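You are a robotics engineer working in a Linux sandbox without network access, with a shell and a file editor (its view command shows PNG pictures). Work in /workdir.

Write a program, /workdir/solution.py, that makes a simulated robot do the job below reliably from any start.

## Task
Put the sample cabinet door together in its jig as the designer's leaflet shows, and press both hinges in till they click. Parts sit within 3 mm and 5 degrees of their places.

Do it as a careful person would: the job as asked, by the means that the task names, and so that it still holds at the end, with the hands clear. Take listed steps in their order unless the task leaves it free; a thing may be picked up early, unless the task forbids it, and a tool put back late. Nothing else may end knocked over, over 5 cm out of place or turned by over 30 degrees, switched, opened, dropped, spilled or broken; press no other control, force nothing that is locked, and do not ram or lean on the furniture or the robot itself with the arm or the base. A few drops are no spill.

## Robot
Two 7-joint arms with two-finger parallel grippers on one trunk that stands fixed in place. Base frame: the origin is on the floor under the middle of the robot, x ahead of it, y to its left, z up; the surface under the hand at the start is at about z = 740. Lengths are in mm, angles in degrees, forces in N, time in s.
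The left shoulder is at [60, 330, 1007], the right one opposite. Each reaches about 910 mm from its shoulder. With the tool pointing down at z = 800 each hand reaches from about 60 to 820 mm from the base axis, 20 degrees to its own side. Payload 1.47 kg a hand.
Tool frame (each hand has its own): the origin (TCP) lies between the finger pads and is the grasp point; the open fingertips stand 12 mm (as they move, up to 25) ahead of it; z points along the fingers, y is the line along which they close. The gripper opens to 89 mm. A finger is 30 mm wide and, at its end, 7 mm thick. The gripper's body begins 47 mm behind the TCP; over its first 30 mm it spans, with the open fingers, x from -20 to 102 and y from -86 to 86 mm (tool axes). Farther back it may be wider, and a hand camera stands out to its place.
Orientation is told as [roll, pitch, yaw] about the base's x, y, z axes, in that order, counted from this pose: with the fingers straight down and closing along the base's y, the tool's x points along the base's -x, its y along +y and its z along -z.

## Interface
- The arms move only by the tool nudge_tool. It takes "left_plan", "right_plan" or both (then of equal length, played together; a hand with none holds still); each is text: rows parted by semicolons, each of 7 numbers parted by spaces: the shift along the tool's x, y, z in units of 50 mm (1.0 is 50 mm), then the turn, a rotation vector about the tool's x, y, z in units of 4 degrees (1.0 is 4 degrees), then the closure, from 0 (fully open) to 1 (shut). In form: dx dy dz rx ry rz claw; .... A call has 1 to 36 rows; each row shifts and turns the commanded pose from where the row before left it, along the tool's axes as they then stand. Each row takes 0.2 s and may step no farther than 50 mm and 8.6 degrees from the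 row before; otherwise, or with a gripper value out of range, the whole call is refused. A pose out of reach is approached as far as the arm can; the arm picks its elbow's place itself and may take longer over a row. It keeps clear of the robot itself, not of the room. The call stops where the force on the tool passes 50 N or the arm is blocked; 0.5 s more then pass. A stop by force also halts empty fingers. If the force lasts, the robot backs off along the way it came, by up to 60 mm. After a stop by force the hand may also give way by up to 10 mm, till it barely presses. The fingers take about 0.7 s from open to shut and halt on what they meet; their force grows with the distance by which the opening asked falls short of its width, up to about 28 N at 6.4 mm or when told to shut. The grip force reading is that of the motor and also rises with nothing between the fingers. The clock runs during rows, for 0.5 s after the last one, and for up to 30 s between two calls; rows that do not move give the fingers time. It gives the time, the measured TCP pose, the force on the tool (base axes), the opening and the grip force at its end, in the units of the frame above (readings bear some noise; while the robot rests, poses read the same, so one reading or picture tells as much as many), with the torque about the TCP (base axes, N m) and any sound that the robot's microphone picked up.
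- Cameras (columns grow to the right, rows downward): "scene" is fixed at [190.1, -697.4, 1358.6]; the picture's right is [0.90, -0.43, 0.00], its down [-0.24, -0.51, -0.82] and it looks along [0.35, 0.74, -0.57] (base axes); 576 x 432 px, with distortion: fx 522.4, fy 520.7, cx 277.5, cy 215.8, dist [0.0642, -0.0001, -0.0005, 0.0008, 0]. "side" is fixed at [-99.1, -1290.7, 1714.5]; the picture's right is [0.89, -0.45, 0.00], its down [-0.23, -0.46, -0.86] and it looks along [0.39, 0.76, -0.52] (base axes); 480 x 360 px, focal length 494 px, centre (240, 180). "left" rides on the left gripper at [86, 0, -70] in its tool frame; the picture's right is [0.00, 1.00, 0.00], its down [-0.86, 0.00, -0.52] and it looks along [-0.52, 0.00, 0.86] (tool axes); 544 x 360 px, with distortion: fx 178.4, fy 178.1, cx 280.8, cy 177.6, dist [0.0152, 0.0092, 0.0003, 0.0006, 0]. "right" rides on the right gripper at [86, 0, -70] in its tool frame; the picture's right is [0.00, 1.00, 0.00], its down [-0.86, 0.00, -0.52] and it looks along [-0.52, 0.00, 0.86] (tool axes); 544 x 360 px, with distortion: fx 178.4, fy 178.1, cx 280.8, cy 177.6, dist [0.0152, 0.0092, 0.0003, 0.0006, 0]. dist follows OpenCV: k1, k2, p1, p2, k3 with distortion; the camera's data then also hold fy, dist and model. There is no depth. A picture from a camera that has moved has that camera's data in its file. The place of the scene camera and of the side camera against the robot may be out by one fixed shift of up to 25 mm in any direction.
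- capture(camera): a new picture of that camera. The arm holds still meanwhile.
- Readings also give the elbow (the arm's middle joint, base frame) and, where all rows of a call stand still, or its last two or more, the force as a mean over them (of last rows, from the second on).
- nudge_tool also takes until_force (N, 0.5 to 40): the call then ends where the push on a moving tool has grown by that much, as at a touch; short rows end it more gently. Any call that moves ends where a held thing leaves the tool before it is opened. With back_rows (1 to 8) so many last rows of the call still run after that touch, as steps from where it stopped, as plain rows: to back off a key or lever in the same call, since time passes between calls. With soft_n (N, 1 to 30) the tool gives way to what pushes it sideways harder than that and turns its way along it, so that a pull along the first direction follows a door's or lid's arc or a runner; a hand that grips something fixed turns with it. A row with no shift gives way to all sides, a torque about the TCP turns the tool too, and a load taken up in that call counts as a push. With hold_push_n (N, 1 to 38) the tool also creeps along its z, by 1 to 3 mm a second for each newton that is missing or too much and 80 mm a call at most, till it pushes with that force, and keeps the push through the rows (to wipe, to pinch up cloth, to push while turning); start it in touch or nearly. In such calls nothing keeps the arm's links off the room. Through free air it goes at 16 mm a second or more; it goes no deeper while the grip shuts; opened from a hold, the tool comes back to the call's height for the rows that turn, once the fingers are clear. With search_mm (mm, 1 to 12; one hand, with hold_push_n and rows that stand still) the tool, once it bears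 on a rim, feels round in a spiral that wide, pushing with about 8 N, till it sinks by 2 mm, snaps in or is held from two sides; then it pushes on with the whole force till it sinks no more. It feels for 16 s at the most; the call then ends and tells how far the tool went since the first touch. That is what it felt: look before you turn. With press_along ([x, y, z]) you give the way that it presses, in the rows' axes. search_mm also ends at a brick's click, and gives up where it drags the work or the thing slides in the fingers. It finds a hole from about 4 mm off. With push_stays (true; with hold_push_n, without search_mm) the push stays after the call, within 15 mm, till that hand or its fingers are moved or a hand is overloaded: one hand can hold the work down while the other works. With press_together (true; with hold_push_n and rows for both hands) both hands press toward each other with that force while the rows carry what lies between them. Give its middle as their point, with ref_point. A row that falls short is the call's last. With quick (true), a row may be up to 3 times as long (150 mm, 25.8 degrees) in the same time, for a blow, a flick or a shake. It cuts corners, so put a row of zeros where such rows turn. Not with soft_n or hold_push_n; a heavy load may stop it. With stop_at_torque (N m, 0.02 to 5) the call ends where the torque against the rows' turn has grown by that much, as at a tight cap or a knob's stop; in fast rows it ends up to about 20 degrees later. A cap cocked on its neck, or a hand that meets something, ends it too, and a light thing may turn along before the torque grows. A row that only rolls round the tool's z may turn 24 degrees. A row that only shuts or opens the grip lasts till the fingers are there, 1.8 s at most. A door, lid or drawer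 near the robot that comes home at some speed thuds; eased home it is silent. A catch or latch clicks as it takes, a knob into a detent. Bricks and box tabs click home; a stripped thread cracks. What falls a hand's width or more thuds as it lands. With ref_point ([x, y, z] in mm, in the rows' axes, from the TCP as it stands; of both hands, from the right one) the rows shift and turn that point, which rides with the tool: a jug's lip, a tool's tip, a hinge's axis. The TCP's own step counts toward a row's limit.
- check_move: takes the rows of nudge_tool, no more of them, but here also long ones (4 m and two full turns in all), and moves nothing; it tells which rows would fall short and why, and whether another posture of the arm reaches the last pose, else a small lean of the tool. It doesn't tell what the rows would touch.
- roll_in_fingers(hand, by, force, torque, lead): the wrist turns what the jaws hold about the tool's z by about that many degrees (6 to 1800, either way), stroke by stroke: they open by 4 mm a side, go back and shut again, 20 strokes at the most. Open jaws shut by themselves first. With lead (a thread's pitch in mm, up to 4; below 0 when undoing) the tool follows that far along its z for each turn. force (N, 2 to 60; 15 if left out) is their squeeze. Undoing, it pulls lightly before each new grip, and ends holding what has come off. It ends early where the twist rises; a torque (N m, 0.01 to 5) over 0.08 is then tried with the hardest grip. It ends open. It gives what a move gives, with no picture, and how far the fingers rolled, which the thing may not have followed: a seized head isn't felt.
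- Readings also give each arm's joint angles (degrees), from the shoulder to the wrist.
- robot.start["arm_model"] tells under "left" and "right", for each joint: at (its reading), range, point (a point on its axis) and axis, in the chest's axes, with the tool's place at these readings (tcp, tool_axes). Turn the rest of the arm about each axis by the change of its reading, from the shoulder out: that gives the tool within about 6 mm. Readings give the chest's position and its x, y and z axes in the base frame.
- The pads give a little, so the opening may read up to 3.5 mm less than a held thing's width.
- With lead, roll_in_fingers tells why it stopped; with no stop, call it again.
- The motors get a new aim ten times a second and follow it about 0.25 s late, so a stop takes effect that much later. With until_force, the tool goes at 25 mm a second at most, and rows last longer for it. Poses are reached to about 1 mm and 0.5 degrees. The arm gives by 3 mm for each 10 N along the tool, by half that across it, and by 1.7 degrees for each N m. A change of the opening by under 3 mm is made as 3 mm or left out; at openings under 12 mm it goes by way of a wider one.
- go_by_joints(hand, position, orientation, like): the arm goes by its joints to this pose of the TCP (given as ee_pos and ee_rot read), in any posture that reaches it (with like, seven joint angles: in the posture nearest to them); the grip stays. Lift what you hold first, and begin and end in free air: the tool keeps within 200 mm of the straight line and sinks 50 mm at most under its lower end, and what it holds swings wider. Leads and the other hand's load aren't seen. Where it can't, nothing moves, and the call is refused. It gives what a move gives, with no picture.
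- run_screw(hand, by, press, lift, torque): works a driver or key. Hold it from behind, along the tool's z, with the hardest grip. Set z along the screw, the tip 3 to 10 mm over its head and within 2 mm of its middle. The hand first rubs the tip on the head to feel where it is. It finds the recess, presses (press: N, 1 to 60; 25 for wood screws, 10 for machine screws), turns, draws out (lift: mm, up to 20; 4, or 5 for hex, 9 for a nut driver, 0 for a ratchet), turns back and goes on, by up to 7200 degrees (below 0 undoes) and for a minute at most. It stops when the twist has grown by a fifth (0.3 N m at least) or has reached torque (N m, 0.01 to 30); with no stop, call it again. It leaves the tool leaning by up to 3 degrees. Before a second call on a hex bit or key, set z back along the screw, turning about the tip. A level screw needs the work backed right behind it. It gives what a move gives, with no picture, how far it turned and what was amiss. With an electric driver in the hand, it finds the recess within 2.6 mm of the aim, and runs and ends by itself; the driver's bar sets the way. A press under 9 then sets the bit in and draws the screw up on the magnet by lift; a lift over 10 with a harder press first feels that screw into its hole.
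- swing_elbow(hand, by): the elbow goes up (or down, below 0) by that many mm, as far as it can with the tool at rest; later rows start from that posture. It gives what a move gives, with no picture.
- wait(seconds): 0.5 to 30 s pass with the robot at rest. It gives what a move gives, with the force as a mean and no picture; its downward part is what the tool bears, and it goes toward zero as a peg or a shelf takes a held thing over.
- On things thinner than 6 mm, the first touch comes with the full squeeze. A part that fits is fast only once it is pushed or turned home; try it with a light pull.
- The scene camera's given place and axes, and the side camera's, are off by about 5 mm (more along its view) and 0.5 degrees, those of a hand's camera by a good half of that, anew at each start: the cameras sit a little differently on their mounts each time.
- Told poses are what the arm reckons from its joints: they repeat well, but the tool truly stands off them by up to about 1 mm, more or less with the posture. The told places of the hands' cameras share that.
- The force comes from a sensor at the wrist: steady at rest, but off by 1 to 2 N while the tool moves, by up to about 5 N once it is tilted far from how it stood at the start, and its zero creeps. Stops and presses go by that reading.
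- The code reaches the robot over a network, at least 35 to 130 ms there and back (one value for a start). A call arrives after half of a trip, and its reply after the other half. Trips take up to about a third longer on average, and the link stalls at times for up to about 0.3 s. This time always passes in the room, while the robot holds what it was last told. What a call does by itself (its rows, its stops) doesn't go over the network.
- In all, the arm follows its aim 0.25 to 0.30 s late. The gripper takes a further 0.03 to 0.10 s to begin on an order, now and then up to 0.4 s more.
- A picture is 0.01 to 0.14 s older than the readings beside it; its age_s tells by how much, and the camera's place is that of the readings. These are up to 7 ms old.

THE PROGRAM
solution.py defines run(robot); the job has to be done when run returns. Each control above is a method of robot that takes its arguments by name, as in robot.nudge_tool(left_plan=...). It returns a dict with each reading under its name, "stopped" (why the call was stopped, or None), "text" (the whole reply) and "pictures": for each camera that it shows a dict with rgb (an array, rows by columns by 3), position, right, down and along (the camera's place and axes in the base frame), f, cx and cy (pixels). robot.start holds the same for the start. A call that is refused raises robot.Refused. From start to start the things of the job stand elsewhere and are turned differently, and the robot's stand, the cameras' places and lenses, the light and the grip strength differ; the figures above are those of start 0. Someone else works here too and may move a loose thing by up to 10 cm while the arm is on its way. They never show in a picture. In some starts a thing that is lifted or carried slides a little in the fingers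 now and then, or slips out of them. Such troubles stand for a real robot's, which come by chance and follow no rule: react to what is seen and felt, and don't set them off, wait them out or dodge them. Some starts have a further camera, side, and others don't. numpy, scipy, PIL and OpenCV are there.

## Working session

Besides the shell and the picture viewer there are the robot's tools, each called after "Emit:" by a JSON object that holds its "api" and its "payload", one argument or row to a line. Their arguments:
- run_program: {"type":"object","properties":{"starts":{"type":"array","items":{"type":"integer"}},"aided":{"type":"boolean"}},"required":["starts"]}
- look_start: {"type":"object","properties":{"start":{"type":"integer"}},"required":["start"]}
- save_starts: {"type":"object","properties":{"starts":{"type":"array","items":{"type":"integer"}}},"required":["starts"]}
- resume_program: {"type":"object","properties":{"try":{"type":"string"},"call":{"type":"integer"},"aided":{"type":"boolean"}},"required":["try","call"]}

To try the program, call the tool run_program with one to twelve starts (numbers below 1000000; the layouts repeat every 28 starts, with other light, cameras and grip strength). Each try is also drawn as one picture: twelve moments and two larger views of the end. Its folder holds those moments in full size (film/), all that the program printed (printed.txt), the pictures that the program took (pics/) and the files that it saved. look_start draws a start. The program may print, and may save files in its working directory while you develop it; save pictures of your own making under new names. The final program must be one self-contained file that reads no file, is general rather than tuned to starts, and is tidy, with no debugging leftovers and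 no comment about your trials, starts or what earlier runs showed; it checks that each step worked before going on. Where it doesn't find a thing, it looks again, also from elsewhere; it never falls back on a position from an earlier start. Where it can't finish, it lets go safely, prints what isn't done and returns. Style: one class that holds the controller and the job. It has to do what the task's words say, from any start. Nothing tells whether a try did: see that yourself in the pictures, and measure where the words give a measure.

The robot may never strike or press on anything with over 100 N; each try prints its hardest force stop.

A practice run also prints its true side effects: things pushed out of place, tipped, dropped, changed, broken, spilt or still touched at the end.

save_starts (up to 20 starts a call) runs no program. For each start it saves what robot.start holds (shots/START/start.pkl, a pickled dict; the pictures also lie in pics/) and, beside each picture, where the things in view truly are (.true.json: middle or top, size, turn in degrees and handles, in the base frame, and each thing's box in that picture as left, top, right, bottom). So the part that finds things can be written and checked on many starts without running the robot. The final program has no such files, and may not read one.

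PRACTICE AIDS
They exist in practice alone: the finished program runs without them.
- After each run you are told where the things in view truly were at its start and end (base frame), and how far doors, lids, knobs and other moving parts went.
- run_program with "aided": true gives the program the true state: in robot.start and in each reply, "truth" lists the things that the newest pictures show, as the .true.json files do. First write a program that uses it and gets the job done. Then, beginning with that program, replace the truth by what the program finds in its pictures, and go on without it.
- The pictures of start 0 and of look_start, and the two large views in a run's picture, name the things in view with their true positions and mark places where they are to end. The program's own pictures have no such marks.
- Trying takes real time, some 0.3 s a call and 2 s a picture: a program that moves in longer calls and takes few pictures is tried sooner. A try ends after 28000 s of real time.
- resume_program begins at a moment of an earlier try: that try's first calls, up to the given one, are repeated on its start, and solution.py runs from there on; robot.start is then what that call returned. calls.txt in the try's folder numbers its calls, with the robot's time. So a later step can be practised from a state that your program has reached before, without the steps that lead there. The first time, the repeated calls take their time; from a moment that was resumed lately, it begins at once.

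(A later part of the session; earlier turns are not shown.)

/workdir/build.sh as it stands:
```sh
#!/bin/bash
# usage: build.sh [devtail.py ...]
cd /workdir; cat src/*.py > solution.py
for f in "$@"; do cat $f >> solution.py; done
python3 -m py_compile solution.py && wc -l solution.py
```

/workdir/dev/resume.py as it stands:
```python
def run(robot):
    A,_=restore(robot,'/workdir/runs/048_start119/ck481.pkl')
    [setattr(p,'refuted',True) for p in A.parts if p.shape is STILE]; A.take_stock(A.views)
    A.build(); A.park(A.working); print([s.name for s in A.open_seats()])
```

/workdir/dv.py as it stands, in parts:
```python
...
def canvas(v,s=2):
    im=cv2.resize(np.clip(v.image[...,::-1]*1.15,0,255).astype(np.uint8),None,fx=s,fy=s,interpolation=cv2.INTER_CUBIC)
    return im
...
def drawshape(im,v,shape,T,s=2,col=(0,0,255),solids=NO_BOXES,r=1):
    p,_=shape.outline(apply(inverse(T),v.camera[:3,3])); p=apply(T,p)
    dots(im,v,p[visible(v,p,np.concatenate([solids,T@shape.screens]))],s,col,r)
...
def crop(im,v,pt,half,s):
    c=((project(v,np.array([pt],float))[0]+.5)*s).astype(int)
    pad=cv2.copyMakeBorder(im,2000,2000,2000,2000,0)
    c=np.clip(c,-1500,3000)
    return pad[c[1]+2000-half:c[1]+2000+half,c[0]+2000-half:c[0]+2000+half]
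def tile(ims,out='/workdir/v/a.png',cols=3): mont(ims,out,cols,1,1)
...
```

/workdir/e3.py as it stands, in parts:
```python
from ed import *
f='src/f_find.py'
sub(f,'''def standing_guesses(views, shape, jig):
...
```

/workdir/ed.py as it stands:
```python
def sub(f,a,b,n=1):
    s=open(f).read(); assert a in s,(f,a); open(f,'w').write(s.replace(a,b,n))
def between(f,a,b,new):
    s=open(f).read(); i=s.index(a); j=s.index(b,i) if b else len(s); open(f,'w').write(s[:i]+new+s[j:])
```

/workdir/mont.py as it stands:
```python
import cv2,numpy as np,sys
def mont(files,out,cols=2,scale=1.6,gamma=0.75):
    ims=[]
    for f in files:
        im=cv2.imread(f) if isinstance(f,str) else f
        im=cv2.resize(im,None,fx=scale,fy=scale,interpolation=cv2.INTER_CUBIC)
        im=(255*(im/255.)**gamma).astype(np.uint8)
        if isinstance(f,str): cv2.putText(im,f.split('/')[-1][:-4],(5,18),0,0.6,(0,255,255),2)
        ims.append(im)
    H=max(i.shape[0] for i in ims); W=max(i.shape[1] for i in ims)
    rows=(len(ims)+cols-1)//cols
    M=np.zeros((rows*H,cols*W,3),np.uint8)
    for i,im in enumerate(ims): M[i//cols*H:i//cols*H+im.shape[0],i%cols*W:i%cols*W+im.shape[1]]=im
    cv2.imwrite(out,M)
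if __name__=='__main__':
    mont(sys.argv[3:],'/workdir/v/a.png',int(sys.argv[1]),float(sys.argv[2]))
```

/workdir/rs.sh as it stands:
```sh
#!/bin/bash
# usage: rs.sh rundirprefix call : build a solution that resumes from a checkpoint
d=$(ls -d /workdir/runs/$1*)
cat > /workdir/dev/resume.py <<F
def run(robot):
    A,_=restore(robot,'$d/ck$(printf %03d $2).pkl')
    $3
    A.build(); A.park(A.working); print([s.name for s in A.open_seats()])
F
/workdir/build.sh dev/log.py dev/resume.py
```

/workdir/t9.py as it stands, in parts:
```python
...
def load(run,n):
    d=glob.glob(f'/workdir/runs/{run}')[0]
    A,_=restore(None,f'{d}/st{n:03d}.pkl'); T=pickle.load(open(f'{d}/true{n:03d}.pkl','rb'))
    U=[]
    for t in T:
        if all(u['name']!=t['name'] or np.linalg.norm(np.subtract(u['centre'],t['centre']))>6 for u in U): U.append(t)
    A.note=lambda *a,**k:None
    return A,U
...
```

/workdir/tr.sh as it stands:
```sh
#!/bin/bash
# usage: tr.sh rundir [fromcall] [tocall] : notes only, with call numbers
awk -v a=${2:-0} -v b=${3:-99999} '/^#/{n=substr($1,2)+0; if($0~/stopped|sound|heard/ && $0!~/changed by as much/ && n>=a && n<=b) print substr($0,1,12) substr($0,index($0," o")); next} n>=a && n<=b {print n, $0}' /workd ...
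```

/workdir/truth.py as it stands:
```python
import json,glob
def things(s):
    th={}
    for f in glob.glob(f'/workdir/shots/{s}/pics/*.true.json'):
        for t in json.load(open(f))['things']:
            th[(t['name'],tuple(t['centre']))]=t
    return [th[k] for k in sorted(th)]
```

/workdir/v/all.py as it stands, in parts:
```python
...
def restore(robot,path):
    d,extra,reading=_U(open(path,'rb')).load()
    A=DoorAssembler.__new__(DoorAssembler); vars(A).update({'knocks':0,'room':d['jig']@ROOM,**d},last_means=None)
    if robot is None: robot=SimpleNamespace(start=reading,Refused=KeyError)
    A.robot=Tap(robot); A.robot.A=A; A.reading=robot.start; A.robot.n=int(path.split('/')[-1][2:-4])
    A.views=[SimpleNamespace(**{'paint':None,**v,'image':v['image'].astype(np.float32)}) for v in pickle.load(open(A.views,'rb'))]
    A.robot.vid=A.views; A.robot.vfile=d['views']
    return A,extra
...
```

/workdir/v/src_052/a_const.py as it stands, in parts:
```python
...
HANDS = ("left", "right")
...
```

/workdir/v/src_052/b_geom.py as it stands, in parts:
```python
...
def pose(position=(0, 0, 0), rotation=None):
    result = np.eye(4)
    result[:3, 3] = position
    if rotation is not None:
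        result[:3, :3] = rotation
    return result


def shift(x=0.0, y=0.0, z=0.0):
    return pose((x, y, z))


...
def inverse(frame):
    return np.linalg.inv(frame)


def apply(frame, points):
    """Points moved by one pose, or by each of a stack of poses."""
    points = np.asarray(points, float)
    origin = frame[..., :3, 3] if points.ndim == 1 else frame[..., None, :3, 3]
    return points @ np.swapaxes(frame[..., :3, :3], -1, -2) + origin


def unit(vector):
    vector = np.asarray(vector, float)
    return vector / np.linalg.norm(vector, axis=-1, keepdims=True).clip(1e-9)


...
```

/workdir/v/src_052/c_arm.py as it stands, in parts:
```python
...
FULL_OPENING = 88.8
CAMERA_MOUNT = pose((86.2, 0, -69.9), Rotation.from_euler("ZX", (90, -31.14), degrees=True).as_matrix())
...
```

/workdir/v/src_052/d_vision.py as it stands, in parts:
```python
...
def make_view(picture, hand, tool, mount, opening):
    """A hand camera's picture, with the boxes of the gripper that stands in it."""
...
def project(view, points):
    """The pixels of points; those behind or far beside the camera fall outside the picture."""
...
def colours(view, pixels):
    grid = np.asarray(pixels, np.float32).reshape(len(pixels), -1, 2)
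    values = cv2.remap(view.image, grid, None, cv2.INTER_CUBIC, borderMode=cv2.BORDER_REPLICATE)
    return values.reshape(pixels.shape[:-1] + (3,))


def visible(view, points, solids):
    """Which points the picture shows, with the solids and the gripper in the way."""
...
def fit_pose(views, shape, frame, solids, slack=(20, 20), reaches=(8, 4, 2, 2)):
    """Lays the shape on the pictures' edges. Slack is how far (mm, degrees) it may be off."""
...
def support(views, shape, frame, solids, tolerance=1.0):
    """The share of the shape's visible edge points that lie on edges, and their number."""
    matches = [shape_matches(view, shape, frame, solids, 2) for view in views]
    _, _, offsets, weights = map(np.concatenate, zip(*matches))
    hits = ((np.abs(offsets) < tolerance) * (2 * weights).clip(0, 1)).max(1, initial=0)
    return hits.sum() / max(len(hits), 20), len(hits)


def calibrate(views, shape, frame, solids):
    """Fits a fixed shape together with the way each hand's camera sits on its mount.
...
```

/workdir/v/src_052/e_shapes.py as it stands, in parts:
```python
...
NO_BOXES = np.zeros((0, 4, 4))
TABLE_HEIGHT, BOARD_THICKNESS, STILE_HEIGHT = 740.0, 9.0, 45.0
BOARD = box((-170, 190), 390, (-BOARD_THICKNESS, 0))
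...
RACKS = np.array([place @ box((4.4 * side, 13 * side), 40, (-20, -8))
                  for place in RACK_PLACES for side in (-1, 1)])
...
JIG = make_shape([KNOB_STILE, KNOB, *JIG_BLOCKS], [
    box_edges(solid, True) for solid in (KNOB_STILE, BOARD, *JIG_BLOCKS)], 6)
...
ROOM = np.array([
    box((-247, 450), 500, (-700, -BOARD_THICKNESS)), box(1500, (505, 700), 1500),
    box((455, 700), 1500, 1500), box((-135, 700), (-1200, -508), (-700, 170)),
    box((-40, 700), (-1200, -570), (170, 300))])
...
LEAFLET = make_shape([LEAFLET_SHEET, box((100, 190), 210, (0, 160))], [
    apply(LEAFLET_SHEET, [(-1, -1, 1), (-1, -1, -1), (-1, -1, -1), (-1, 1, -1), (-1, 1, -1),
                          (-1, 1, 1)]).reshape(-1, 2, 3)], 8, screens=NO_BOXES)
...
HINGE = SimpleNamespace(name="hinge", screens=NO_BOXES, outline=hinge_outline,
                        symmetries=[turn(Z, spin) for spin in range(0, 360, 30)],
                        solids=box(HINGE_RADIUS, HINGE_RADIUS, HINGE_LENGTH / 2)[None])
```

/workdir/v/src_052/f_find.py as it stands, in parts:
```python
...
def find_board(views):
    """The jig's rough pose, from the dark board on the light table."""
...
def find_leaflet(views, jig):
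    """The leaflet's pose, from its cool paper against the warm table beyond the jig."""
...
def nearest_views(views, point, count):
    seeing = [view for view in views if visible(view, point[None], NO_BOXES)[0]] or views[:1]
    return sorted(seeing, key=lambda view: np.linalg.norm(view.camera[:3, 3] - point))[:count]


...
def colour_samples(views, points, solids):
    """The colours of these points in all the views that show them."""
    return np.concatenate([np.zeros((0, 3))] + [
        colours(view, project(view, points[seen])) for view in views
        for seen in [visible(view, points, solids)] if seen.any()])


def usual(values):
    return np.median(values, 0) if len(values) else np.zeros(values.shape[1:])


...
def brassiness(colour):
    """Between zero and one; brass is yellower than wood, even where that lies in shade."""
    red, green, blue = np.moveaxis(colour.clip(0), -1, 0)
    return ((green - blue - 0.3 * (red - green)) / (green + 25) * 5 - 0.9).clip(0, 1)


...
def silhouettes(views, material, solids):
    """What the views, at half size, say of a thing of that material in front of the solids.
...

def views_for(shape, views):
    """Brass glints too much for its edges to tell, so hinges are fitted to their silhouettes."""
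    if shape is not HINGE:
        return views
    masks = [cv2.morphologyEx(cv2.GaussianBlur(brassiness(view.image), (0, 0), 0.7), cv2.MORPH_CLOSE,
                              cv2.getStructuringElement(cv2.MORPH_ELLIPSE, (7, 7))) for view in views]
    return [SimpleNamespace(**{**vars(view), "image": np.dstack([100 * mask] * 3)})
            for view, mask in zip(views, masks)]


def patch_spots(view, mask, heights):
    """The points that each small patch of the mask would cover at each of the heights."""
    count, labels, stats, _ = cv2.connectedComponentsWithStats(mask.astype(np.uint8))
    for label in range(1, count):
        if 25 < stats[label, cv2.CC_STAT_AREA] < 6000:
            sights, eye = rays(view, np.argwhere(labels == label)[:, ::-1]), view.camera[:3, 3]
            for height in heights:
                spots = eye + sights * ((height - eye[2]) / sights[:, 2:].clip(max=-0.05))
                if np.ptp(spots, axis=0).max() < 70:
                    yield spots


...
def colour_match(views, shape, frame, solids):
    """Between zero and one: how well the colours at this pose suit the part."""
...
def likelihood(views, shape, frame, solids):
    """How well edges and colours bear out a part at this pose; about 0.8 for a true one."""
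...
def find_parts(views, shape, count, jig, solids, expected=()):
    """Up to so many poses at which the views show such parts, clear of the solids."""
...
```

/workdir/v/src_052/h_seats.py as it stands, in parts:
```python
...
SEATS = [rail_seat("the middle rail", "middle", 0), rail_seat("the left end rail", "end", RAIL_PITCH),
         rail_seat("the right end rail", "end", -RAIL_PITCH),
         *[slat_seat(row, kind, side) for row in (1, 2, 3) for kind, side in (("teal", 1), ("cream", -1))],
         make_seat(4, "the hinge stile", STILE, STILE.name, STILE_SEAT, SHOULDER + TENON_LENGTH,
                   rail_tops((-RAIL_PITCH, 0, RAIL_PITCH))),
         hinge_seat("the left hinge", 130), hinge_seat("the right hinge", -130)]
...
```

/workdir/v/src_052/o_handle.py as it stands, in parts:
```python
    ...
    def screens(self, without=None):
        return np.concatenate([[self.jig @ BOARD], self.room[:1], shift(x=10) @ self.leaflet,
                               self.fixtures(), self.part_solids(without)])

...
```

View /workdir/v/a.png

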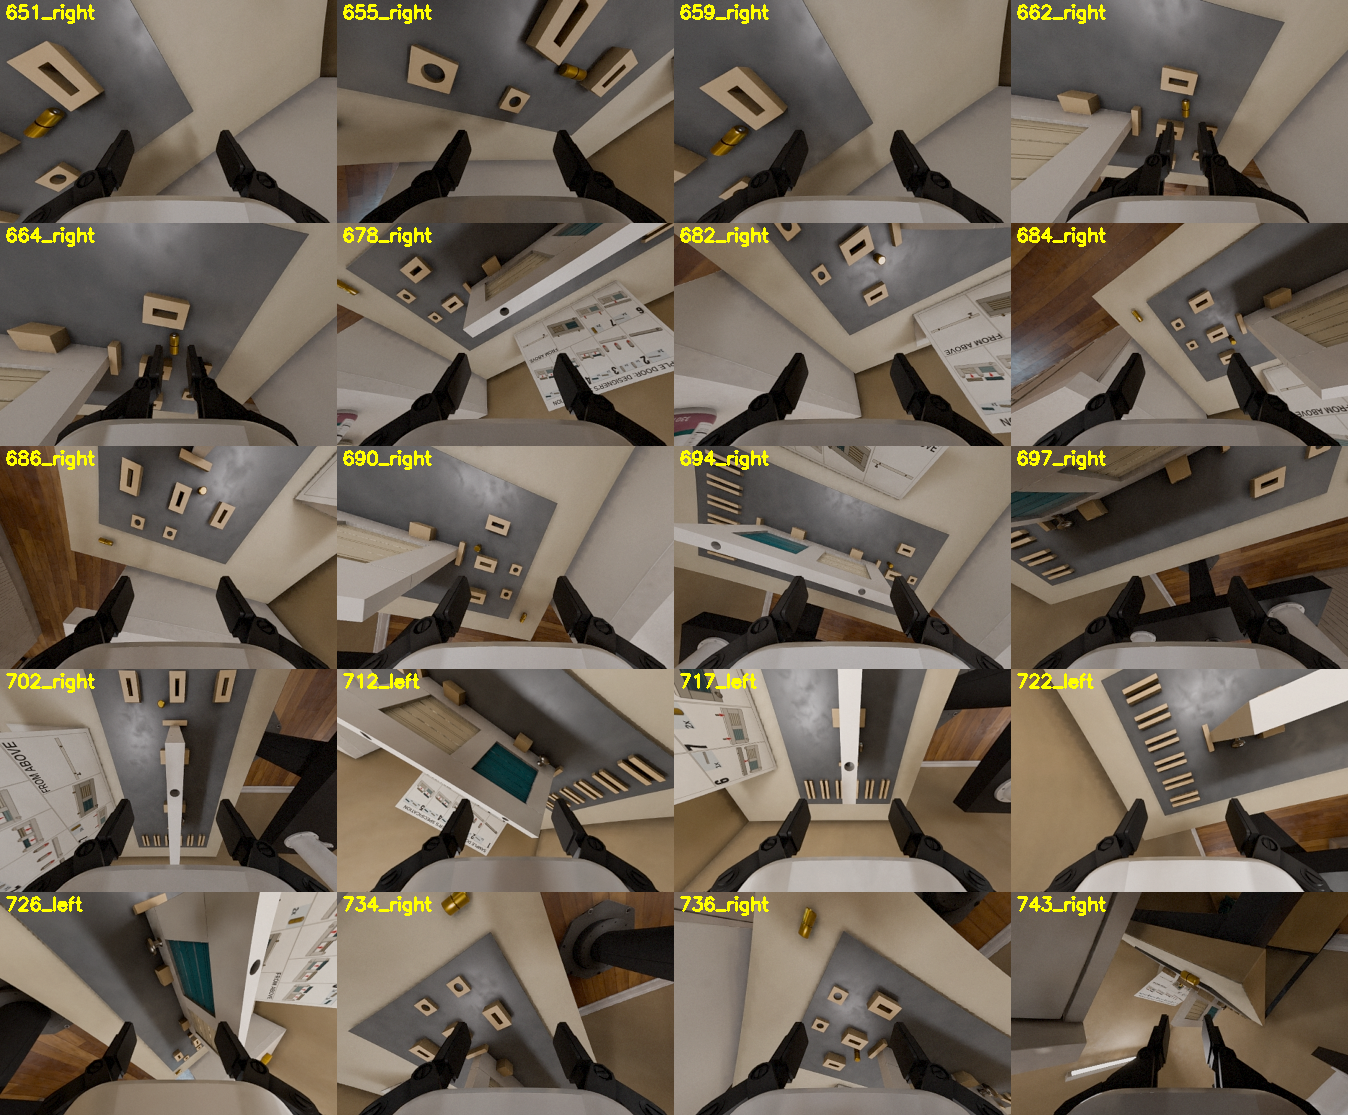

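```bash
cd /workdir && cat > off.py <<'E'
# dev: views rebuilt from a run's saved pictures
exec(open('/workdir/dv.py').read())
def picviews(run,a,b,mounts=None,gains=None):
    V=[]
    for f in sorted(glob.glob(f'/workdir/runs/{run}/pics/*_*.json'),key=lambda f:int(f.split('/')[-1].split('_')[0])):
        n,h=f.split('/')[-1][:-5].split('_')[:2]
        if h in HANDS and a<=int(n)<=b:
            d=json.load(open(f)); d['rgb']=cv2.imread(f[:-4]+'png')[...,::-1]
            R=np.c_[d['right'],d['down'],d['along']]; u,_,w=np.linalg.svd(R)
            tool=pose(d['position'],u@w)@inverse(CAMERA_MOUNT)
            v=make_view(d,h,tool,mounts[h] if mounts else CAMERA_MOUNT,FULL_OPENING); v.n=int(n)
            if gains: v.image*=gains[h]
            V.append(v)
    return V
def setup(run,count=14):
    V=picviews(run,0,120)[:count]
    J=find_board(V); J,mounts=calibrate(V,JIG,J,NO_BOXES)
    white=apply(J,[(x,y,STILE_HEIGHT) for x in(-8,8) for y in range(-190,191,10)])
    gains={h:200/usual(colour_samples([v for v in V if v.hand==h],white,J@JIG.solids)) for h in HANDS}
    for v in V: v.image*=gains[v.hand]
    return J,mounts,gains,find_leaflet(V,J)@LEAFLET.solids
def doorscreens(J,leaf,step=4):
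    return np.concatenate([[J@BOARD],(J@ROOM)[:1],shift(x=10)@leaf,J@np.concatenate([JIG.solids,RACKS])]+[J@s.frame@s.shape.solids for s in SEATS if s.step<=step])
E
cat > t36.py <<'E'
exec(open('/workdir/off.py').read())
run='052_start208'
J,M,G,L=setup(run); print(J[:3,3]); pickle.dump((J,M,G,L),open('v/s208.pkl','wb'))
S=doorscreens(J,L)
V=picviews(run,678,726,M,G)
print([f[:3,3].round(1) for f in find_parts(V,HINGE,2,J,S)])
H=views_for(HINGE,V); T=pose((695,-224,765))
near=nearest_views(H,T[:3,3],6)
F=fit_pose(near,HINGE,T,S,(2,2),(3,2,2)); print(F[:3,3],F[2,2])
print('all',support(H,HINGE,F,S,1.5),colour_match(H,HINGE,F,S))
ims=[]
for v,h in zip(V,H):
    s=support([h],HINGE,F,S,1.5)
    if s[1]:
        print(v.n,s,colour_match([h],HINGE,F,S))
        for w in(v,h):
            im=canvas(w,5); 
            if w is h: drawshape(im,w,HINGE,F,5,solids=S)
            ims.append(crop(im,w,F[:3,3],110,5))
tile(ims,cols=6)
E
python3 t36.py
```

```text
[664.72  20.53 748.41]
[array([ 513.7, -416.3,  746.6])]
[ 694.75 -223.88  764.61] 0.9995481381708025
all (0.5086755533561562, 264) 0.8439297445175926
678 (0.0, 15) 0.0
682 (0.23634277, 42) 0.6112569041120687
684 (0.57150984, 39) 0.7162881689425556
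686 (0.26408067, 42) 0.27962222046885327
690 (0.5714286, 42) 1
694 (0.59484947, 42) 1
702 (1.0, 42) 1
```

View /workdir/v/a.png

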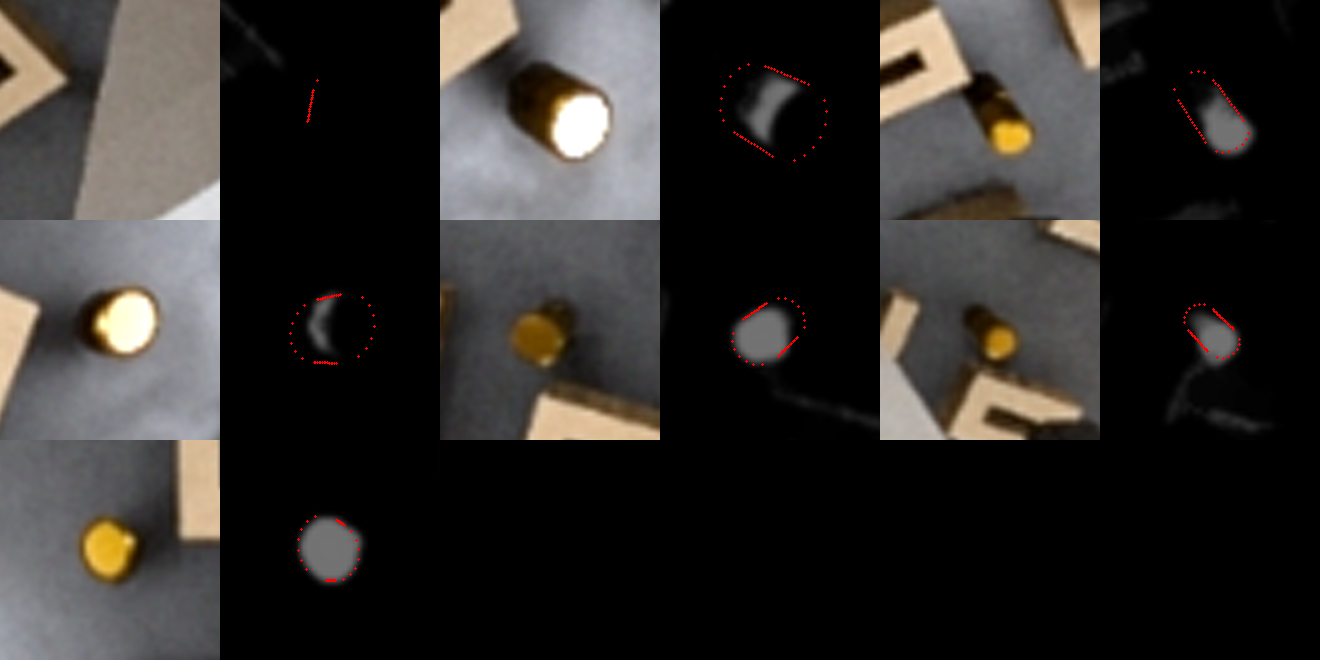

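```bash
cd /workdir && cat > t37.py <<'E'
exec(open('/workdir/off.py').read())
run='052_start208'
J,M,G,L=pickle.load(open('v/s208.pkl','rb')); S=doorscreens(J,L)
V=picviews(run,678,860,M,G); T=pose((694.75,-223.9,764.8))
for v in V:
    if v.n in(682,684,686,690,694,736,830):
        e=apply(inverse(T),v.camera[:3,3]); d=unit(e*(1,1,0))
        P=apply(T,[7*d+z*Z for z in(-14,-9,-3,3,9,14)]+[16*Z])
        c=colours(v,project(v,P)); print(v.n,'max',v.image.max((0,1)).round(),' '.join(str(x.round().astype(int)) for x in c))
        P=apply(J,[(11,-260,10),(-5,-247,10),(-21,-260,10),(-5,-297,10),(50,-230,0),(0,-212,8)])
        s=visible(v,P,S); print('    wood/board',' '.join(str(x.round().astype(int)) for x in colours(v,project(v,P))[s]))
E
python3 t37.py; ls runs/*/n*_pick.pkl | wc -l; ls runs/*/st*.pkl | wc -l; cat t31.py | head -40; df -h /workdir | tail -1
```

```text
682 max [282. 276. 265.] [22 20 16] [13  9  3] [19 10  2] [20  7  0] [35 18  0] [55 30 -1] [271 267 257]
    wood/board [61 48 27] [117 101  80] [145 139 138] [45 32 14]
684 max [272. 244. 225.] [141 126 109] [32 22 10] [10  3  0] [24  9  1] [49 30  3] [73 43  1] [210 158  25]
    wood/board [74 54 30] [95 96 98] [57 43 29]
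686 max [275. 255. 220.] [32 28 25] [28 21 19] [26 17 12] [19  9  3] [27 12 -6] [75 53 13] [265 241 198]
    wood/board [186 167 145] [137 141 146] [56 46 31]
690 max [211. 214. 216.] [50 45 48] [38 33 31] [27 21 10] [33 21  5] [35 22  1] [51 32  0] [96 63  0]
    wood/board [73 56 36] [76 75 79] [48 33 13]
694 max [207. 209. 209.] [27 21 16] [19  9 -1] [28 17  2] [31 18  0] [41 22 -1] [96 65  6] [164 118  16]
    wood/board [58 41 22] [53 38 20] [70 71 70]
736 max [279. 235. 195.] [212 182 150] [207 184 156] [28 13 -2] [49 27  5] [55 30  0] [70 39  2] [172 120  10]
    wood/board [75 54 32] [59 40 20] [57 35  4] [38 26  9]
830 max [246. 212. 212.] [39 35 34] [16  8  2] [26 14  1] [27 13  0] [32 17 -1] [40 19 -1] [107  68   0]
    wood/board [76 62 41] [71 72 72] [44 29 14]
2282
538
exec(open('dv.py').read())
import sys
mode=sys.argv[1]
if 'g' in mode: MATERIALS['glaring teal']=MATERIALS['teal']
for f in sys.argv[2:]:
    A,_=restore(None,f)
    A.note=lambda *a,**k:None
    t0=time.time()
    _stock(A,A.views)
    true=pickle.load(open(f[:f.rindex('/')]+'/true'+f[f.rindex('/')+3:],'rb'))
    print(mode,f,len(A.parts),'%.0fs'%(time.time()-t0))
    for t in true:
        if min(np.linalg.norm(t['centre']-p.pose[:3,3]) for p in A.parts)>6: print('  MISSED',t['name'],t['centre'],t.get('tilt'),t['yaw'],flush=True)
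/dev/vda        252G   20G   62G  25% /
```

```bash
cd /workdir && python3 - <<'E'
from ed import *
between('src/f_find.py','def views_for(shape, views):','def patch_spots(','''def brass_mask(image):
    """Between zero and one. Beside plain brass, deep brown shade and small white glints count too."""
    def disc(size):
        return cv2.getStructuringElement(cv2.MORPH_ELLIPSE, (size, size))

    red, green, blue = np.moveaxis(image.clip(0), -1, 0)
    plain = cv2.GaussianBlur(brassiness(image), (0, 0), 0.7)
    shade = cv2.GaussianBlur(((red - 3 * blue) / (red + 10) * 4 - 0.6).clip(0, 1) * (red < 60), (0, 0), 0.7)
    mask = np.maximum(plain, shade * cv2.dilate(np.uint8(plain > 0.6), disc(17)))
    count, labels, stats, _ = cv2.connectedComponentsWithStats(np.uint8(green > 0.85 * green.max()))
    rims = cv2.dilate(np.uint16(labels), disc(7)) * (labels == 0)
    rimmed = np.bincount(rims.ravel(), mask.ravel(), count) / (np.bincount(rims.ravel(), None, count) + 1)
    glints = (rimmed > 0.15) & (stats[:, 2:4].max(1) < 36)
    return cv2.morphologyEx(np.maximum(mask, glints[labels]), cv2.MORPH_CLOSE, disc(7))


def views_for(shape, views):
    """Brass glints too much for its edges to tell, so hinges are fitted to their silhouettes."""
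    if shape is not HINGE:
        return views
    return [SimpleNamespace(**{**vars(view), "image": np.dstack([100 * brass_mask(view.image)] * 3)})
            for view in views]


''')
E
cat ed.py; grep -n "def patch_spots" src/f_find.py; python3 t36.py; python3 - <<'E'
import glob,json
z=set()
for f in glob.glob('/workdir/shots/*/pics/*scene*.true.json'):
    d=json.load(open(f)); d=d if isinstance(d,list) else d.get('things',d)
    for t in d:
        if 'barrel' in t['name']: z.add((round(t['centre'][2]),t.get('tilt')))
print(sorted(z,key=str))
E
```

```text
def sub(f,a,b,n=1):
    s=open(f).read(); assert a in s,(f,a); open(f,'w').write(s.replace(a,b,n))
def between(f,a,b,new):
    s=open(f).read(); i=s.index(a); j=s.index(b,i) if b else len(s); open(f,'w').write(s[:i]+new+s[j:])
338:def patch_spots(view, mask, heights):
[664.72  20.53 748.41]
[array([ 513.6, -416.2,  746.6]), array([ 694.7, -223.6,  767.5])]
[ 695.28 -224.23  764.69] 0.9999425329259264
all (0.594269278690331, 266) 1
678 (0.0, 16) 0.0
682 (0.4364565, 42) 1
684 (0.65, 40) 1
686 (0.45238096, 42) 1
690 (0.56165767, 42) 1
694 (0.7655913, 42) 1
702 (0.9285714, 42) 1
[(747, 90), (751, 71), (751, 72), (753, 61), (756, 90)]
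```

View /workdir/v/a.png

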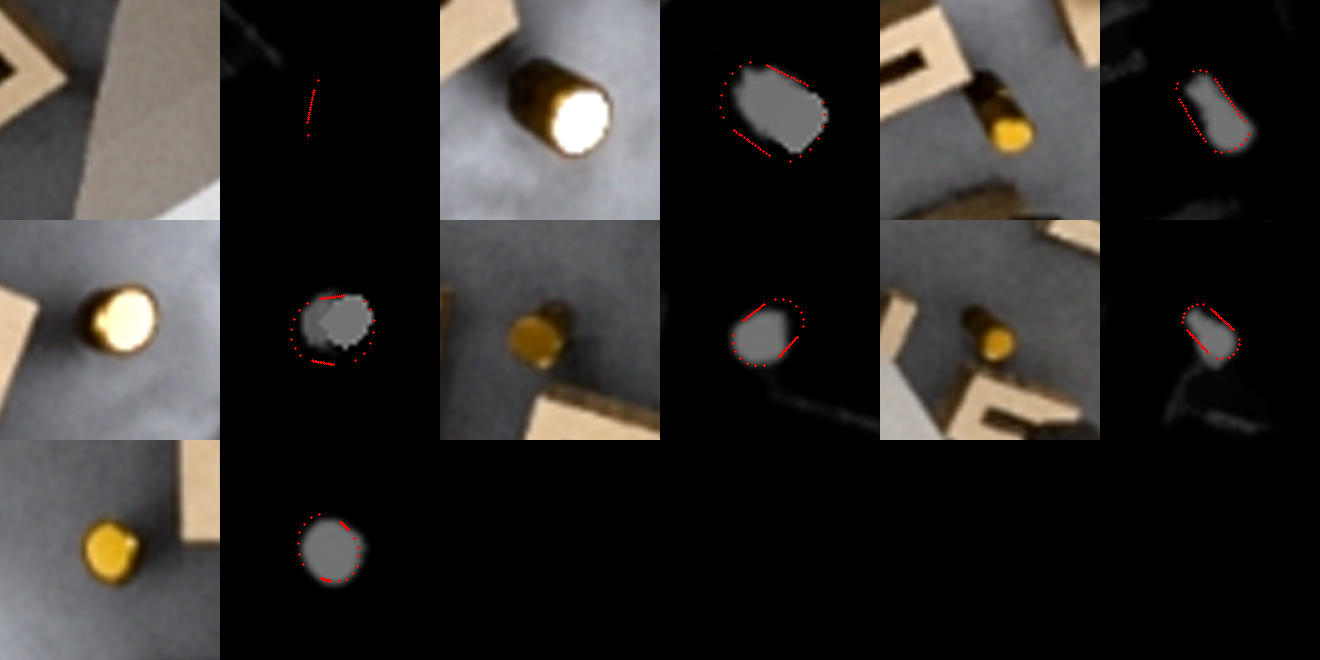

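```bash
cd /workdir && python3 - <<'E'
from ed import *
between('src/f_find.py','def brass_mask(image):','def patch_spots(','''def brass_image(image):
    """Two planes of brass with the small white glints in it, and one that adds the dark beside it."""
    def disc(size):
        return cv2.getStructuringElement(cv2.MORPH_ELLIPSE, (size, size))

    brass, green = cv2.GaussianBlur(brassiness(image), (0, 0), 0.7), image[..., 1].clip(0)
    count, labels, stats, _ = cv2.connectedComponentsWithStats(np.uint8(green > 0.85 * green.max()))
    rims = (cv2.dilate(np.uint16(labels), disc(7)) * (labels == 0)).ravel()
    rimmed = np.bincount(rims, brass.ravel(), count) / (np.bincount(rims, None, count) + 1)
    glints = (rimmed > 0.12) & (stats[:, 2:4].max(1) < 36)
    brass = cv2.morphologyEx(np.maximum(brass, glints[labels]), cv2.MORPH_CLOSE, disc(7))
    dark = (1.4 - 1.6 * green / (cv2.medianBlur(np.uint8(green.clip(0, 255)), 41) + 1.0)).clip(0, 1)
    whole = np.maximum(brass, dark * cv2.dilate(np.uint8(brass > 0.6), disc(21)))
    return np.float32(100 * np.dstack([brass, brass, cv2.morphologyEx(whole, cv2.MORPH_CLOSE, disc(5))]))


def views_for(shape, views):
    """Brass glints too much for its edges to tell, so hinges are fitted to their silhouettes."""
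    if shape is not HINGE:
        return views
    return [SimpleNamespace(**{**vars(view), "image": brass_image(view.image)}) for view in views]


''')
E
python3 t36.py
cat > t38.py <<'E'
# hinge fits with the old and new silhouettes, against the truth
exec(open('/workdir/dv.py').read())
import re,sys
def old(views):
    masks=[cv2.morphologyEx(cv2.GaussianBlur(brassiness(v.image),(0,0),0.7),cv2.MORPH_CLOSE,cv2.getStructuringElement(cv2.MORPH_ELLIPSE,(7,7))) for v in views]
    return [SimpleNamespace(**{**vars(v),"image":np.dstack([100*m]*3)}) for v,m in zip(views,masks)]
res={'pick':[],'grip1':[]}
rng=np.random.default_rng(0)
for run in sorted(glob.glob('/workdir/runs/0[3-5]*')):
    tr=run+'/trace.txt'
    if not _os.path.exists(tr): continue
    tt=sorted(glob.glob(run+'/true*.pkl')); H=[t for f in tt for t in pickle.load(open(f,'rb')) if 'barrel' in t['name']]
    n=0; T={}
    for l in open(tr):
        if l[0]=='#': n=int(l[1:].split()[0])
        m=re.match(r'\s*> grip1 .* T\[(.*?)\]',l)
        if m: T[n]=np.array(m[1].split(),float)
    for f in sorted(glob.glob(run+'/n*_pick.pkl')+glob.glob(run+'/n*_grip1.pkl')):
        if _os.path.getsize(f)<1000: continue
        d,(name,F),S=pickle.load(open(f,'rb'))
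        if name!='hinge': continue
        v=SimpleNamespace(**{'paint':None,**d}); v.image=v.image.astype(np.float32)
        k=f[:-4].split('_')[-1]; n=int(f.split('/')[-1][1:].split('_')[0])
        if k=='pick':
            if not H: continue
            c=min((np.array(t['centre']) for t in H),key=lambda c:np.linalg.norm(c-F[:3,3]))
            if np.linalg.norm(c-F[:3,3])>4: continue
        else:
            if n not in T or np.linalg.norm(T[n])>6: continue
            c=F[:3,3]+T[n]
        G=F.copy(); G[:3,3]=c+rng.normal(0,1,3); row=[]
        for V in(old([v]),views_for(HINGE,[v])):
            g=fit_pose(V,HINGE,G,S,(2,2.5) if k=='pick' else (5,6),(4,3,2,2))
            e=g[:3,3]-c; s=unit(c-v.camera[:3,3]); row+=[np.linalg.norm(e-s*(e@s)),abs(e@s),support(V,HINGE,g,S,1.5 if k=='pick' else 1)[0]]
        res[k].append(row)
for k,r in res.items():
    r=np.array(r); print(k,len(r),'(across, depth, score) old | new')
    for q in(10,50,90,99): print('  ',q,np.percentile(r,q,axis=0))
E
python3 t38.py
```

```text
[664.72  20.53 748.41]
[array([ 513.8, -416.1,  746.6]), array([ 694.3, -223.4,  764.5])]
[ 694.32 -223.44  764.65] 0.9999905090467491
all (0.7933068525578294, 266) 1
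678 (0.0, 16) 0.0
682 (0.7551597, 42) 1
684 (0.925, 40) 0.7107293002940714
686 (0.8540457, 42) 0.9530669926404954
690 (0.7291916, 42) 1
694 (0.80492735, 42) 1
702 (1.0, 42) 1
pick 146 (across, depth, score) old | new
   10 [0.33 0.16 0.67 0.3  0.15 0.73]
   50 [0.95 0.81 0.88 0.77 0.82 0.95]
   90 [1.78 1.89 1.   1.7  1.79 1.  ]
   99 [3.16 2.69 1.   3.25 2.63 1.  ]
grip1 163 (across, depth, score) old | new
   10 [0.37 0.11 0.45 0.36 0.17 0.5 ]
   50 [0.75 0.98 0.65 0.76 0.98 0.65]
   90 [1.82 3.3  0.75 1.46 2.83 0.79]
   99 [3.16 7.09 0.85 2.16 6.22 0.91]
```

View /workdir/v/a.png

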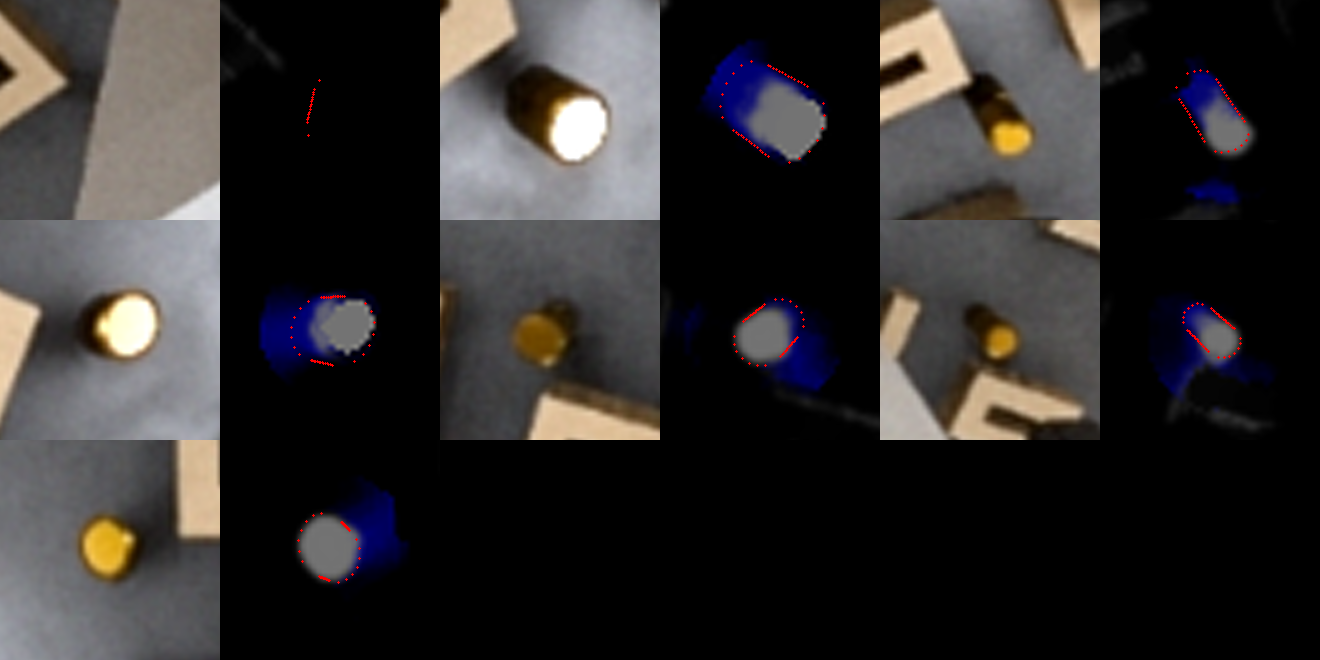

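```bash
cd /workdir && cat > t39.py <<'E'
exec(open('/workdir/dv.py').read())
import sys
new=views_for
def old(shape,views):
    if shape is not HINGE: return views
    masks=[cv2.morphologyEx(cv2.GaussianBlur(brassiness(v.image),(0,0),0.7),cv2.MORPH_CLOSE,cv2.getStructuringElement(cv2.MORPH_ELLIPSE,(7,7))) for v in views]
    return [SimpleNamespace(**{**vars(v),"image":np.dstack([100*m]*3)}) for v,m in zip(views,masks)]
files=[f for f in sorted(glob.glob('/workdir/runs/0[45]*/st*.pkl'))]
seen={}; F=[]
for f in files:
    r=f.split('/')[-2]; seen[r]=seen.get(r,0)+1
    if seen[r]<=2: F.append(f)
F=F[int(sys.argv[1])::2][-45:]
tot={'old':[0,0,0],'new':[0,0,0]}; err={'old':[],'new':[]}
for f in F:
    true=[t for t in pickle.load(open(f[:f.rindex('/')]+'/true'+f[f.rindex('/')+3:],'rb')) if 'barrel' in t['name']]
    if not true: continue
    try: A,_=restore(None,f)
    except Exception as e: continue
    A.parts=[p for p in A.parts if p.shape is not HINGE]
    for name,fn in(('old',old),('new',new)):
        views_for=fn
        found=find_parts(A.views,HINGE,3,A.jig,A.screens())
        H=fn(HINGE,A.views)
        for g in found:
            d=min(np.linalg.norm(t['centre']-g[:3,3]) for t in true)
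            if d>4: tot[name][1]+=1; print(name,f[14:],'FALSE',apply(inverse(A.jig),g[:3,3]).round(),'%.0f'%d,'%.2f'%likelihood(H,HINGE,g,A.screens()),len(true),flush=True)
            else: tot[name][0]+=1; err[name].append((d,likelihood(H,HINGE,g,A.screens())))
        for t in true:
            if not any(np.linalg.norm(t['centre']-g[:3,3])<4 for g in found): tot[name][2]+=1; print(name,f[14:],'MISSED',t['centre'],flush=True)
print(tot,{k:np.percentile(v,(5,50,95),axis=0).T for k,v in err.items()})
E
(OMP_NUM_THREADS=1 timeout 560 python3 t39.py 0 > v/h0.txt 2>&1 &) ; OMP_NUM_THREADS=1 timeout 560 python3 t39.py 1 > v/h1.txt 2>&1; sleep 10; cat v/h0.txt v/h1.txt | cut -c1-200 | tail -50; grep checkpoint runs/053_start208/trace.txt | tail -6; sed -n '622,628p' runs/052_start208/calls.txt
```

```text
old 044_start73/st030.pkl MISSED [757.0, -140.0, 756.0]
new 044_start73/st030.pkl MISSED [757.0, -140.0, 756.0]
old 051_start139/st456.pkl FALSE [-185.  -76.   -2.] 4 0.71 2
old 051_start139/st456.pkl FALSE [-178.  -80.   13.] 13 0.60 2
old 051_start139/st456.pkl MISSED [432.0, -105.0, 751.0]
new 051_start139/st456.pkl FALSE [-173.  -73.   17.] 19 0.58 2
new 053_start208/st176.pkl FALSE [-139. -427.   12.] 21 0.57 2
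{'old': [44, 2, 2], 'new': [45, 2, 1]} {'old': array([[0.33, 0.82, 2.12],
       [0.7 , 0.81, 0.89]]), 'new': array([[0.3 , 0.82, 2.28],
       [0.73, 0.86, 0.94]])}
old 044_start82/st132.pkl MISSED [689.0, -236.0, 756.0]
new 044_start82/st132.pkl MISSED [689.0, -236.0, 756.0]
old 044_start83/st213.pkl FALSE [-185.  -75.   -2.] 4 0.66 2
old 044_start83/st213.pkl MISSED [432.0, -105.0, 751.0]
new 044_start83/st213.pkl FALSE [-184.  -75.   -2.] 4 0.73 2
new 044_start83/st213.pkl MISSED [432.0, -105.0, 751.0]
old 048_start121/st543.pkl MISSED [516.0, 100.0, 947.0]
new 048_start121/st543.pkl MISSED [516.0, 100.0, 947.0]
old 048_start73/st039.pkl MISSED [757.0, -140.0, 756.0]
new 048_start73/st039.pkl MISSED [757.0, -140.0, 756.0]
{'old': [42, 1, 4], 'new': [42, 1, 4]} {'old': array([[0.44, 0.96, 2.08],
       [0.72, 0.79, 0.92]]), 'new': array([[0.44, 0.93, 1.72],
       [0.76, 0.85, 0.95]])}
== checkpoint 557 ['the hinge stile']
== checkpoint 604 ['the hinge stile']
== checkpoint 624 ['the left hinge', 'the right hinge']
== checkpoint 678 ['the left hinge', 'the right hinge']
== checkpoint 701 ['the right hinge']
== checkpoint 749 ['the right hinge']
622 997.8 s nudge_tool
623 999.4 s go_by_joints
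624 1001.8 s go_by_joints
625 1004.2 s go_by_joints
626 1004.3 s capture
627 1005.7 s nudge_tool
628 1007.8 s go_by_joints
```

```bash
cd /workdir && ./rs.sh 053_start208 624 "A.closure={h:(0.0 if A.opening(h)>85 else 1-A.opening(h)/FULL_OPENING) for h in HANDS}; A.aims=dict.fromkeys(HANDS); A.working='right'; A.rests['left']=A.joints('left'); A.look_again()"
```

```text
2691 solution.py
```

Emit:
{"api": "resume_program", "payload": {
  "try": "052_start208",
  "call": 625,
  "aided": true
}}

```text
start 208: the program ran to its end; ended at 1588 s after 346 calls; force stops 0; side effects: none; picture: runs/054_start208/film.png
truly, at the start (base frame, mm): end rail middle [507.0, -117.0, 760.0], turned 177.0 degrees; middle rail middle [456.0, -184.0, 755.0], turned -149.0 degrees; end rail middle [815.0, -100.0, 760.0], turned -121.0 degrees; beadboard slat middle [535.0, 330.0, 769.0], turned -90.0 degrees; beadboard slat middle [643.0, 330.0, 769.0], turned -90.0 degrees; beadboard slat middle [805.0, 330.0, 769.0], turned -90.0 degrees; beadboard slat middle [589.0, 330.0, 769.0], turned -90.0 degrees; beadboard slat middle [697.0, 330.0, 769.0], turned -90.0 degrees; beadboard slat middle [751.0, 330.0, 769.0], turned -90.0 degrees; hinge stile middle [545.0, 20.0, 771.0], turned -89.0 degrees; barrel hinge middle [513.0, -415.0, 747.0], turned -93.0 degrees; barrel hinge middle [712.0, -273.0, 756.0], turned 101.0 degrees; knob stile middle [650.0, 20.0, 771.0], turned -90.0 degrees
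truly, at the end (base frame, mm): end rail middle [665.0, 198.0, 847.0], turned -90.0 degrees; middle rail middle [665.0, 21.0, 847.0], turned 90.0 degrees; end rail middle [666.0, -157.0, 847.0], turned 90.0 degrees; beadboard slat middle [665.0, 109.0, 806.0], turned -90.0 degrees; beadboard slat middle [665.0, 110.0, 846.0], turned -90.0 degrees; beadboard slat middle [665.0, 109.0, 886.0], turned -90.0 degrees; beadboard slat middle [665.0, -68.0, 806.0], turned 90.0 degrees; beadboard slat middle [665.0, -68.0, 846.0], turned -90.0 degrees; beadboard slat middle [666.0, -68.0, 886.0], turned 90.0 degrees; hinge stile middle [666.0, 21.0, 923.0], turned -90.0 degrees; barrel hinge middle [665.0, 151.0, 947.0], turned -155.0 degrees; barrel hinge middle [666.0, -109.0, 947.0], turned 169.0 degrees
[]
```

```bash
cd /workdir && W=190 ./tr.sh 054_start208 | grep -v " feel \| press " | head -70
```

```text
674 jig moved [-0.27 0.28 -0.17 0. 0. 0. ] [0.71 0.71]
674 == checkpoint 674 stock
674 in seat the left hinge -0.00
674 in seat the right hinge 0.00
674 stock [('hinge', ([513., -415., 747.]), ([0., 0.])), ('hinge', ([694., -224., 764.]), ([0. , -3.2]))]
674 stocked 12 1s
674 == checkpoint 674 ['the left hinge', 'the right hinge']
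674 early hinge None None
681 examine -1 0.97 [0.69 0. ]
684 examine 1 0.98 [0.69 -1. ]
684 plan right hinge the left hinge 3.33 [1.99 0.61 0.73] 5 14.00 [1. 0. 0. -21.06 0. -13.33] [0.69 -1. ]
688 pick 40.00 1.00 [-0.07 -0.1 0. ] -0.53
690 pick 0 1.00 [-0.03 -0.14 0. ] -0.17
#693 t1126/2 o0.0 stopped in row 9 (right hand): the held thing left the tool; the commanded pose is now the measured one
693 left inf
695 SETBACK
749 jig moved [0.11 -0.01 -0.1 -0. 0. -0. ] [0.72 0.72]
749 == checkpoint 749 stock
749 in seat the left hinge 0.00
749 in seat the right hinge 0.00
749 stock [('hinge', ([694., -224., 765.]), ([0. , -3.2])), ('hinge', ([509., -415., 747.]), ([0., 0.]))]
749 stocked 12 1s
749 == checkpoint 749 ['the left hinge', 'the right hinge']
749 early hinge None None
756 examine -1 0.97 [0.98 0. ]
759 examine 1 0.98 [0.98 0. ]
761 examine -1 0.98 [0.98 0. ]
763 examine 1 0.98 [0.98 -1. ]
763 plan right hinge the left hinge 4.95 [2.42 1.74 0.79] 5 14.00 [0.98 0. -0.17 -22.68 0. -11.65] [0.98 -1. ]
768 pick 40.00 0.96 [-0.28 0.27 0. ] -0.16
770 pick 0 0.98 [-0.27 0.13 0. ] -0.19
780 grip1 0.66 [1.66 0.05 1.06 0. 1.86 -0. ] T[-0.5 0.1 0.8] tilt 0/2
780 sight 1.00 89 [-0.4 0.31 0.19] 0.03
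782 grip1 0.63 [1.01 -0. 0.68 0.01 1.86 -0. ] T[-0.1 -0.2 0.1] tilt 0/2
782 sight 1.00 182 [-0.35 0.32 -0.05] 0.02
788 left -1.09
791 == checkpoint 791 ['the left hinge', 'the right hinge']
#809 t1324/6 o0.0 heard: snap
810 pressed 0.28
810 == checkpoint 810 ['the right hinge']
810 early hinge None None
810 plan
820 shove push hinge [20.71 -77.27 0. ] right
823 SETBACK
879 jig moved [0.08 -0.1 -0.02 -0. 0. -0. ] [0.73 0.73]
879 == checkpoint 879 stock
879 in seat the right hinge 0.00
879 stock [('hinge', ([716., -279., 756.]), ([0., 0.]))]
879 stocked 12 1s
879 == checkpoint 879 ['the right hinge']
888 examine -1 0.90 [-1. 0.]
894 examine 1 0.89 [-1. 1.]
894 plan right hinge the right hinge 2.97 [1.99 0.08 0.9 ] 5 14.00 [1. -0. 0. -21.06 -0. 13.33] [-1. 1.]
897 pick 40.00 0.95 [-0.15 0.02 0. ] -0.65
899 pick 0 0.94 [-0.26 0.33 -0. ] -0.19
917 grip1 0.70 [2.6 -0.01 -2.63 0. -0.44 0. ] T[-2.2 0.9 3.1] tilt 0/0
922 grip2 0.95 [-1.98 -0.19 2.18 -0.01 -5.55 0. ] T[2.5 -0.7 -1.7] tilt 0/6
922 sight 1.00 108 [-0.4 0.29 0.2 ] -0.02
924 grip1 0.65 [-1.14 -0.11 1.07 0.01 2.05 -0. ] T[2.9 -0.6 -3. ] tilt 6/2
924 sight 1.00 211 [-0.52 0.23 0.4 ] -0.02
936 left 2.07
939 == checkpoint 939 ['the right hinge']
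#965 t1578/1 o0.0 heard: snap
966 pressed 0.66
```

```bash
cd /workdir && python3 - <<'E'
from ed import *
sub('src/f_find.py','''    """Two planes of brass with the small white glints in it, and one that adds the dark beside it."""
''','''    """A picture of the brass and the small white glints in it.

    Its last plane also takes in what is dark beside the brass, as an upright barrel mirrors the board.
    """
''')
E
python3 final.py && cp solution.py v/final_055.py && rm -rf v/src_055 && cp -r src v/src_055 && python3 -c "import solution"
```

```text
LEFT 523 def make_shape(solids, edges, spacing, **details):
LEFT 527 "outline": lambda eye: samples, **details})
2563 lines; over 120: [] over 110: 5
```

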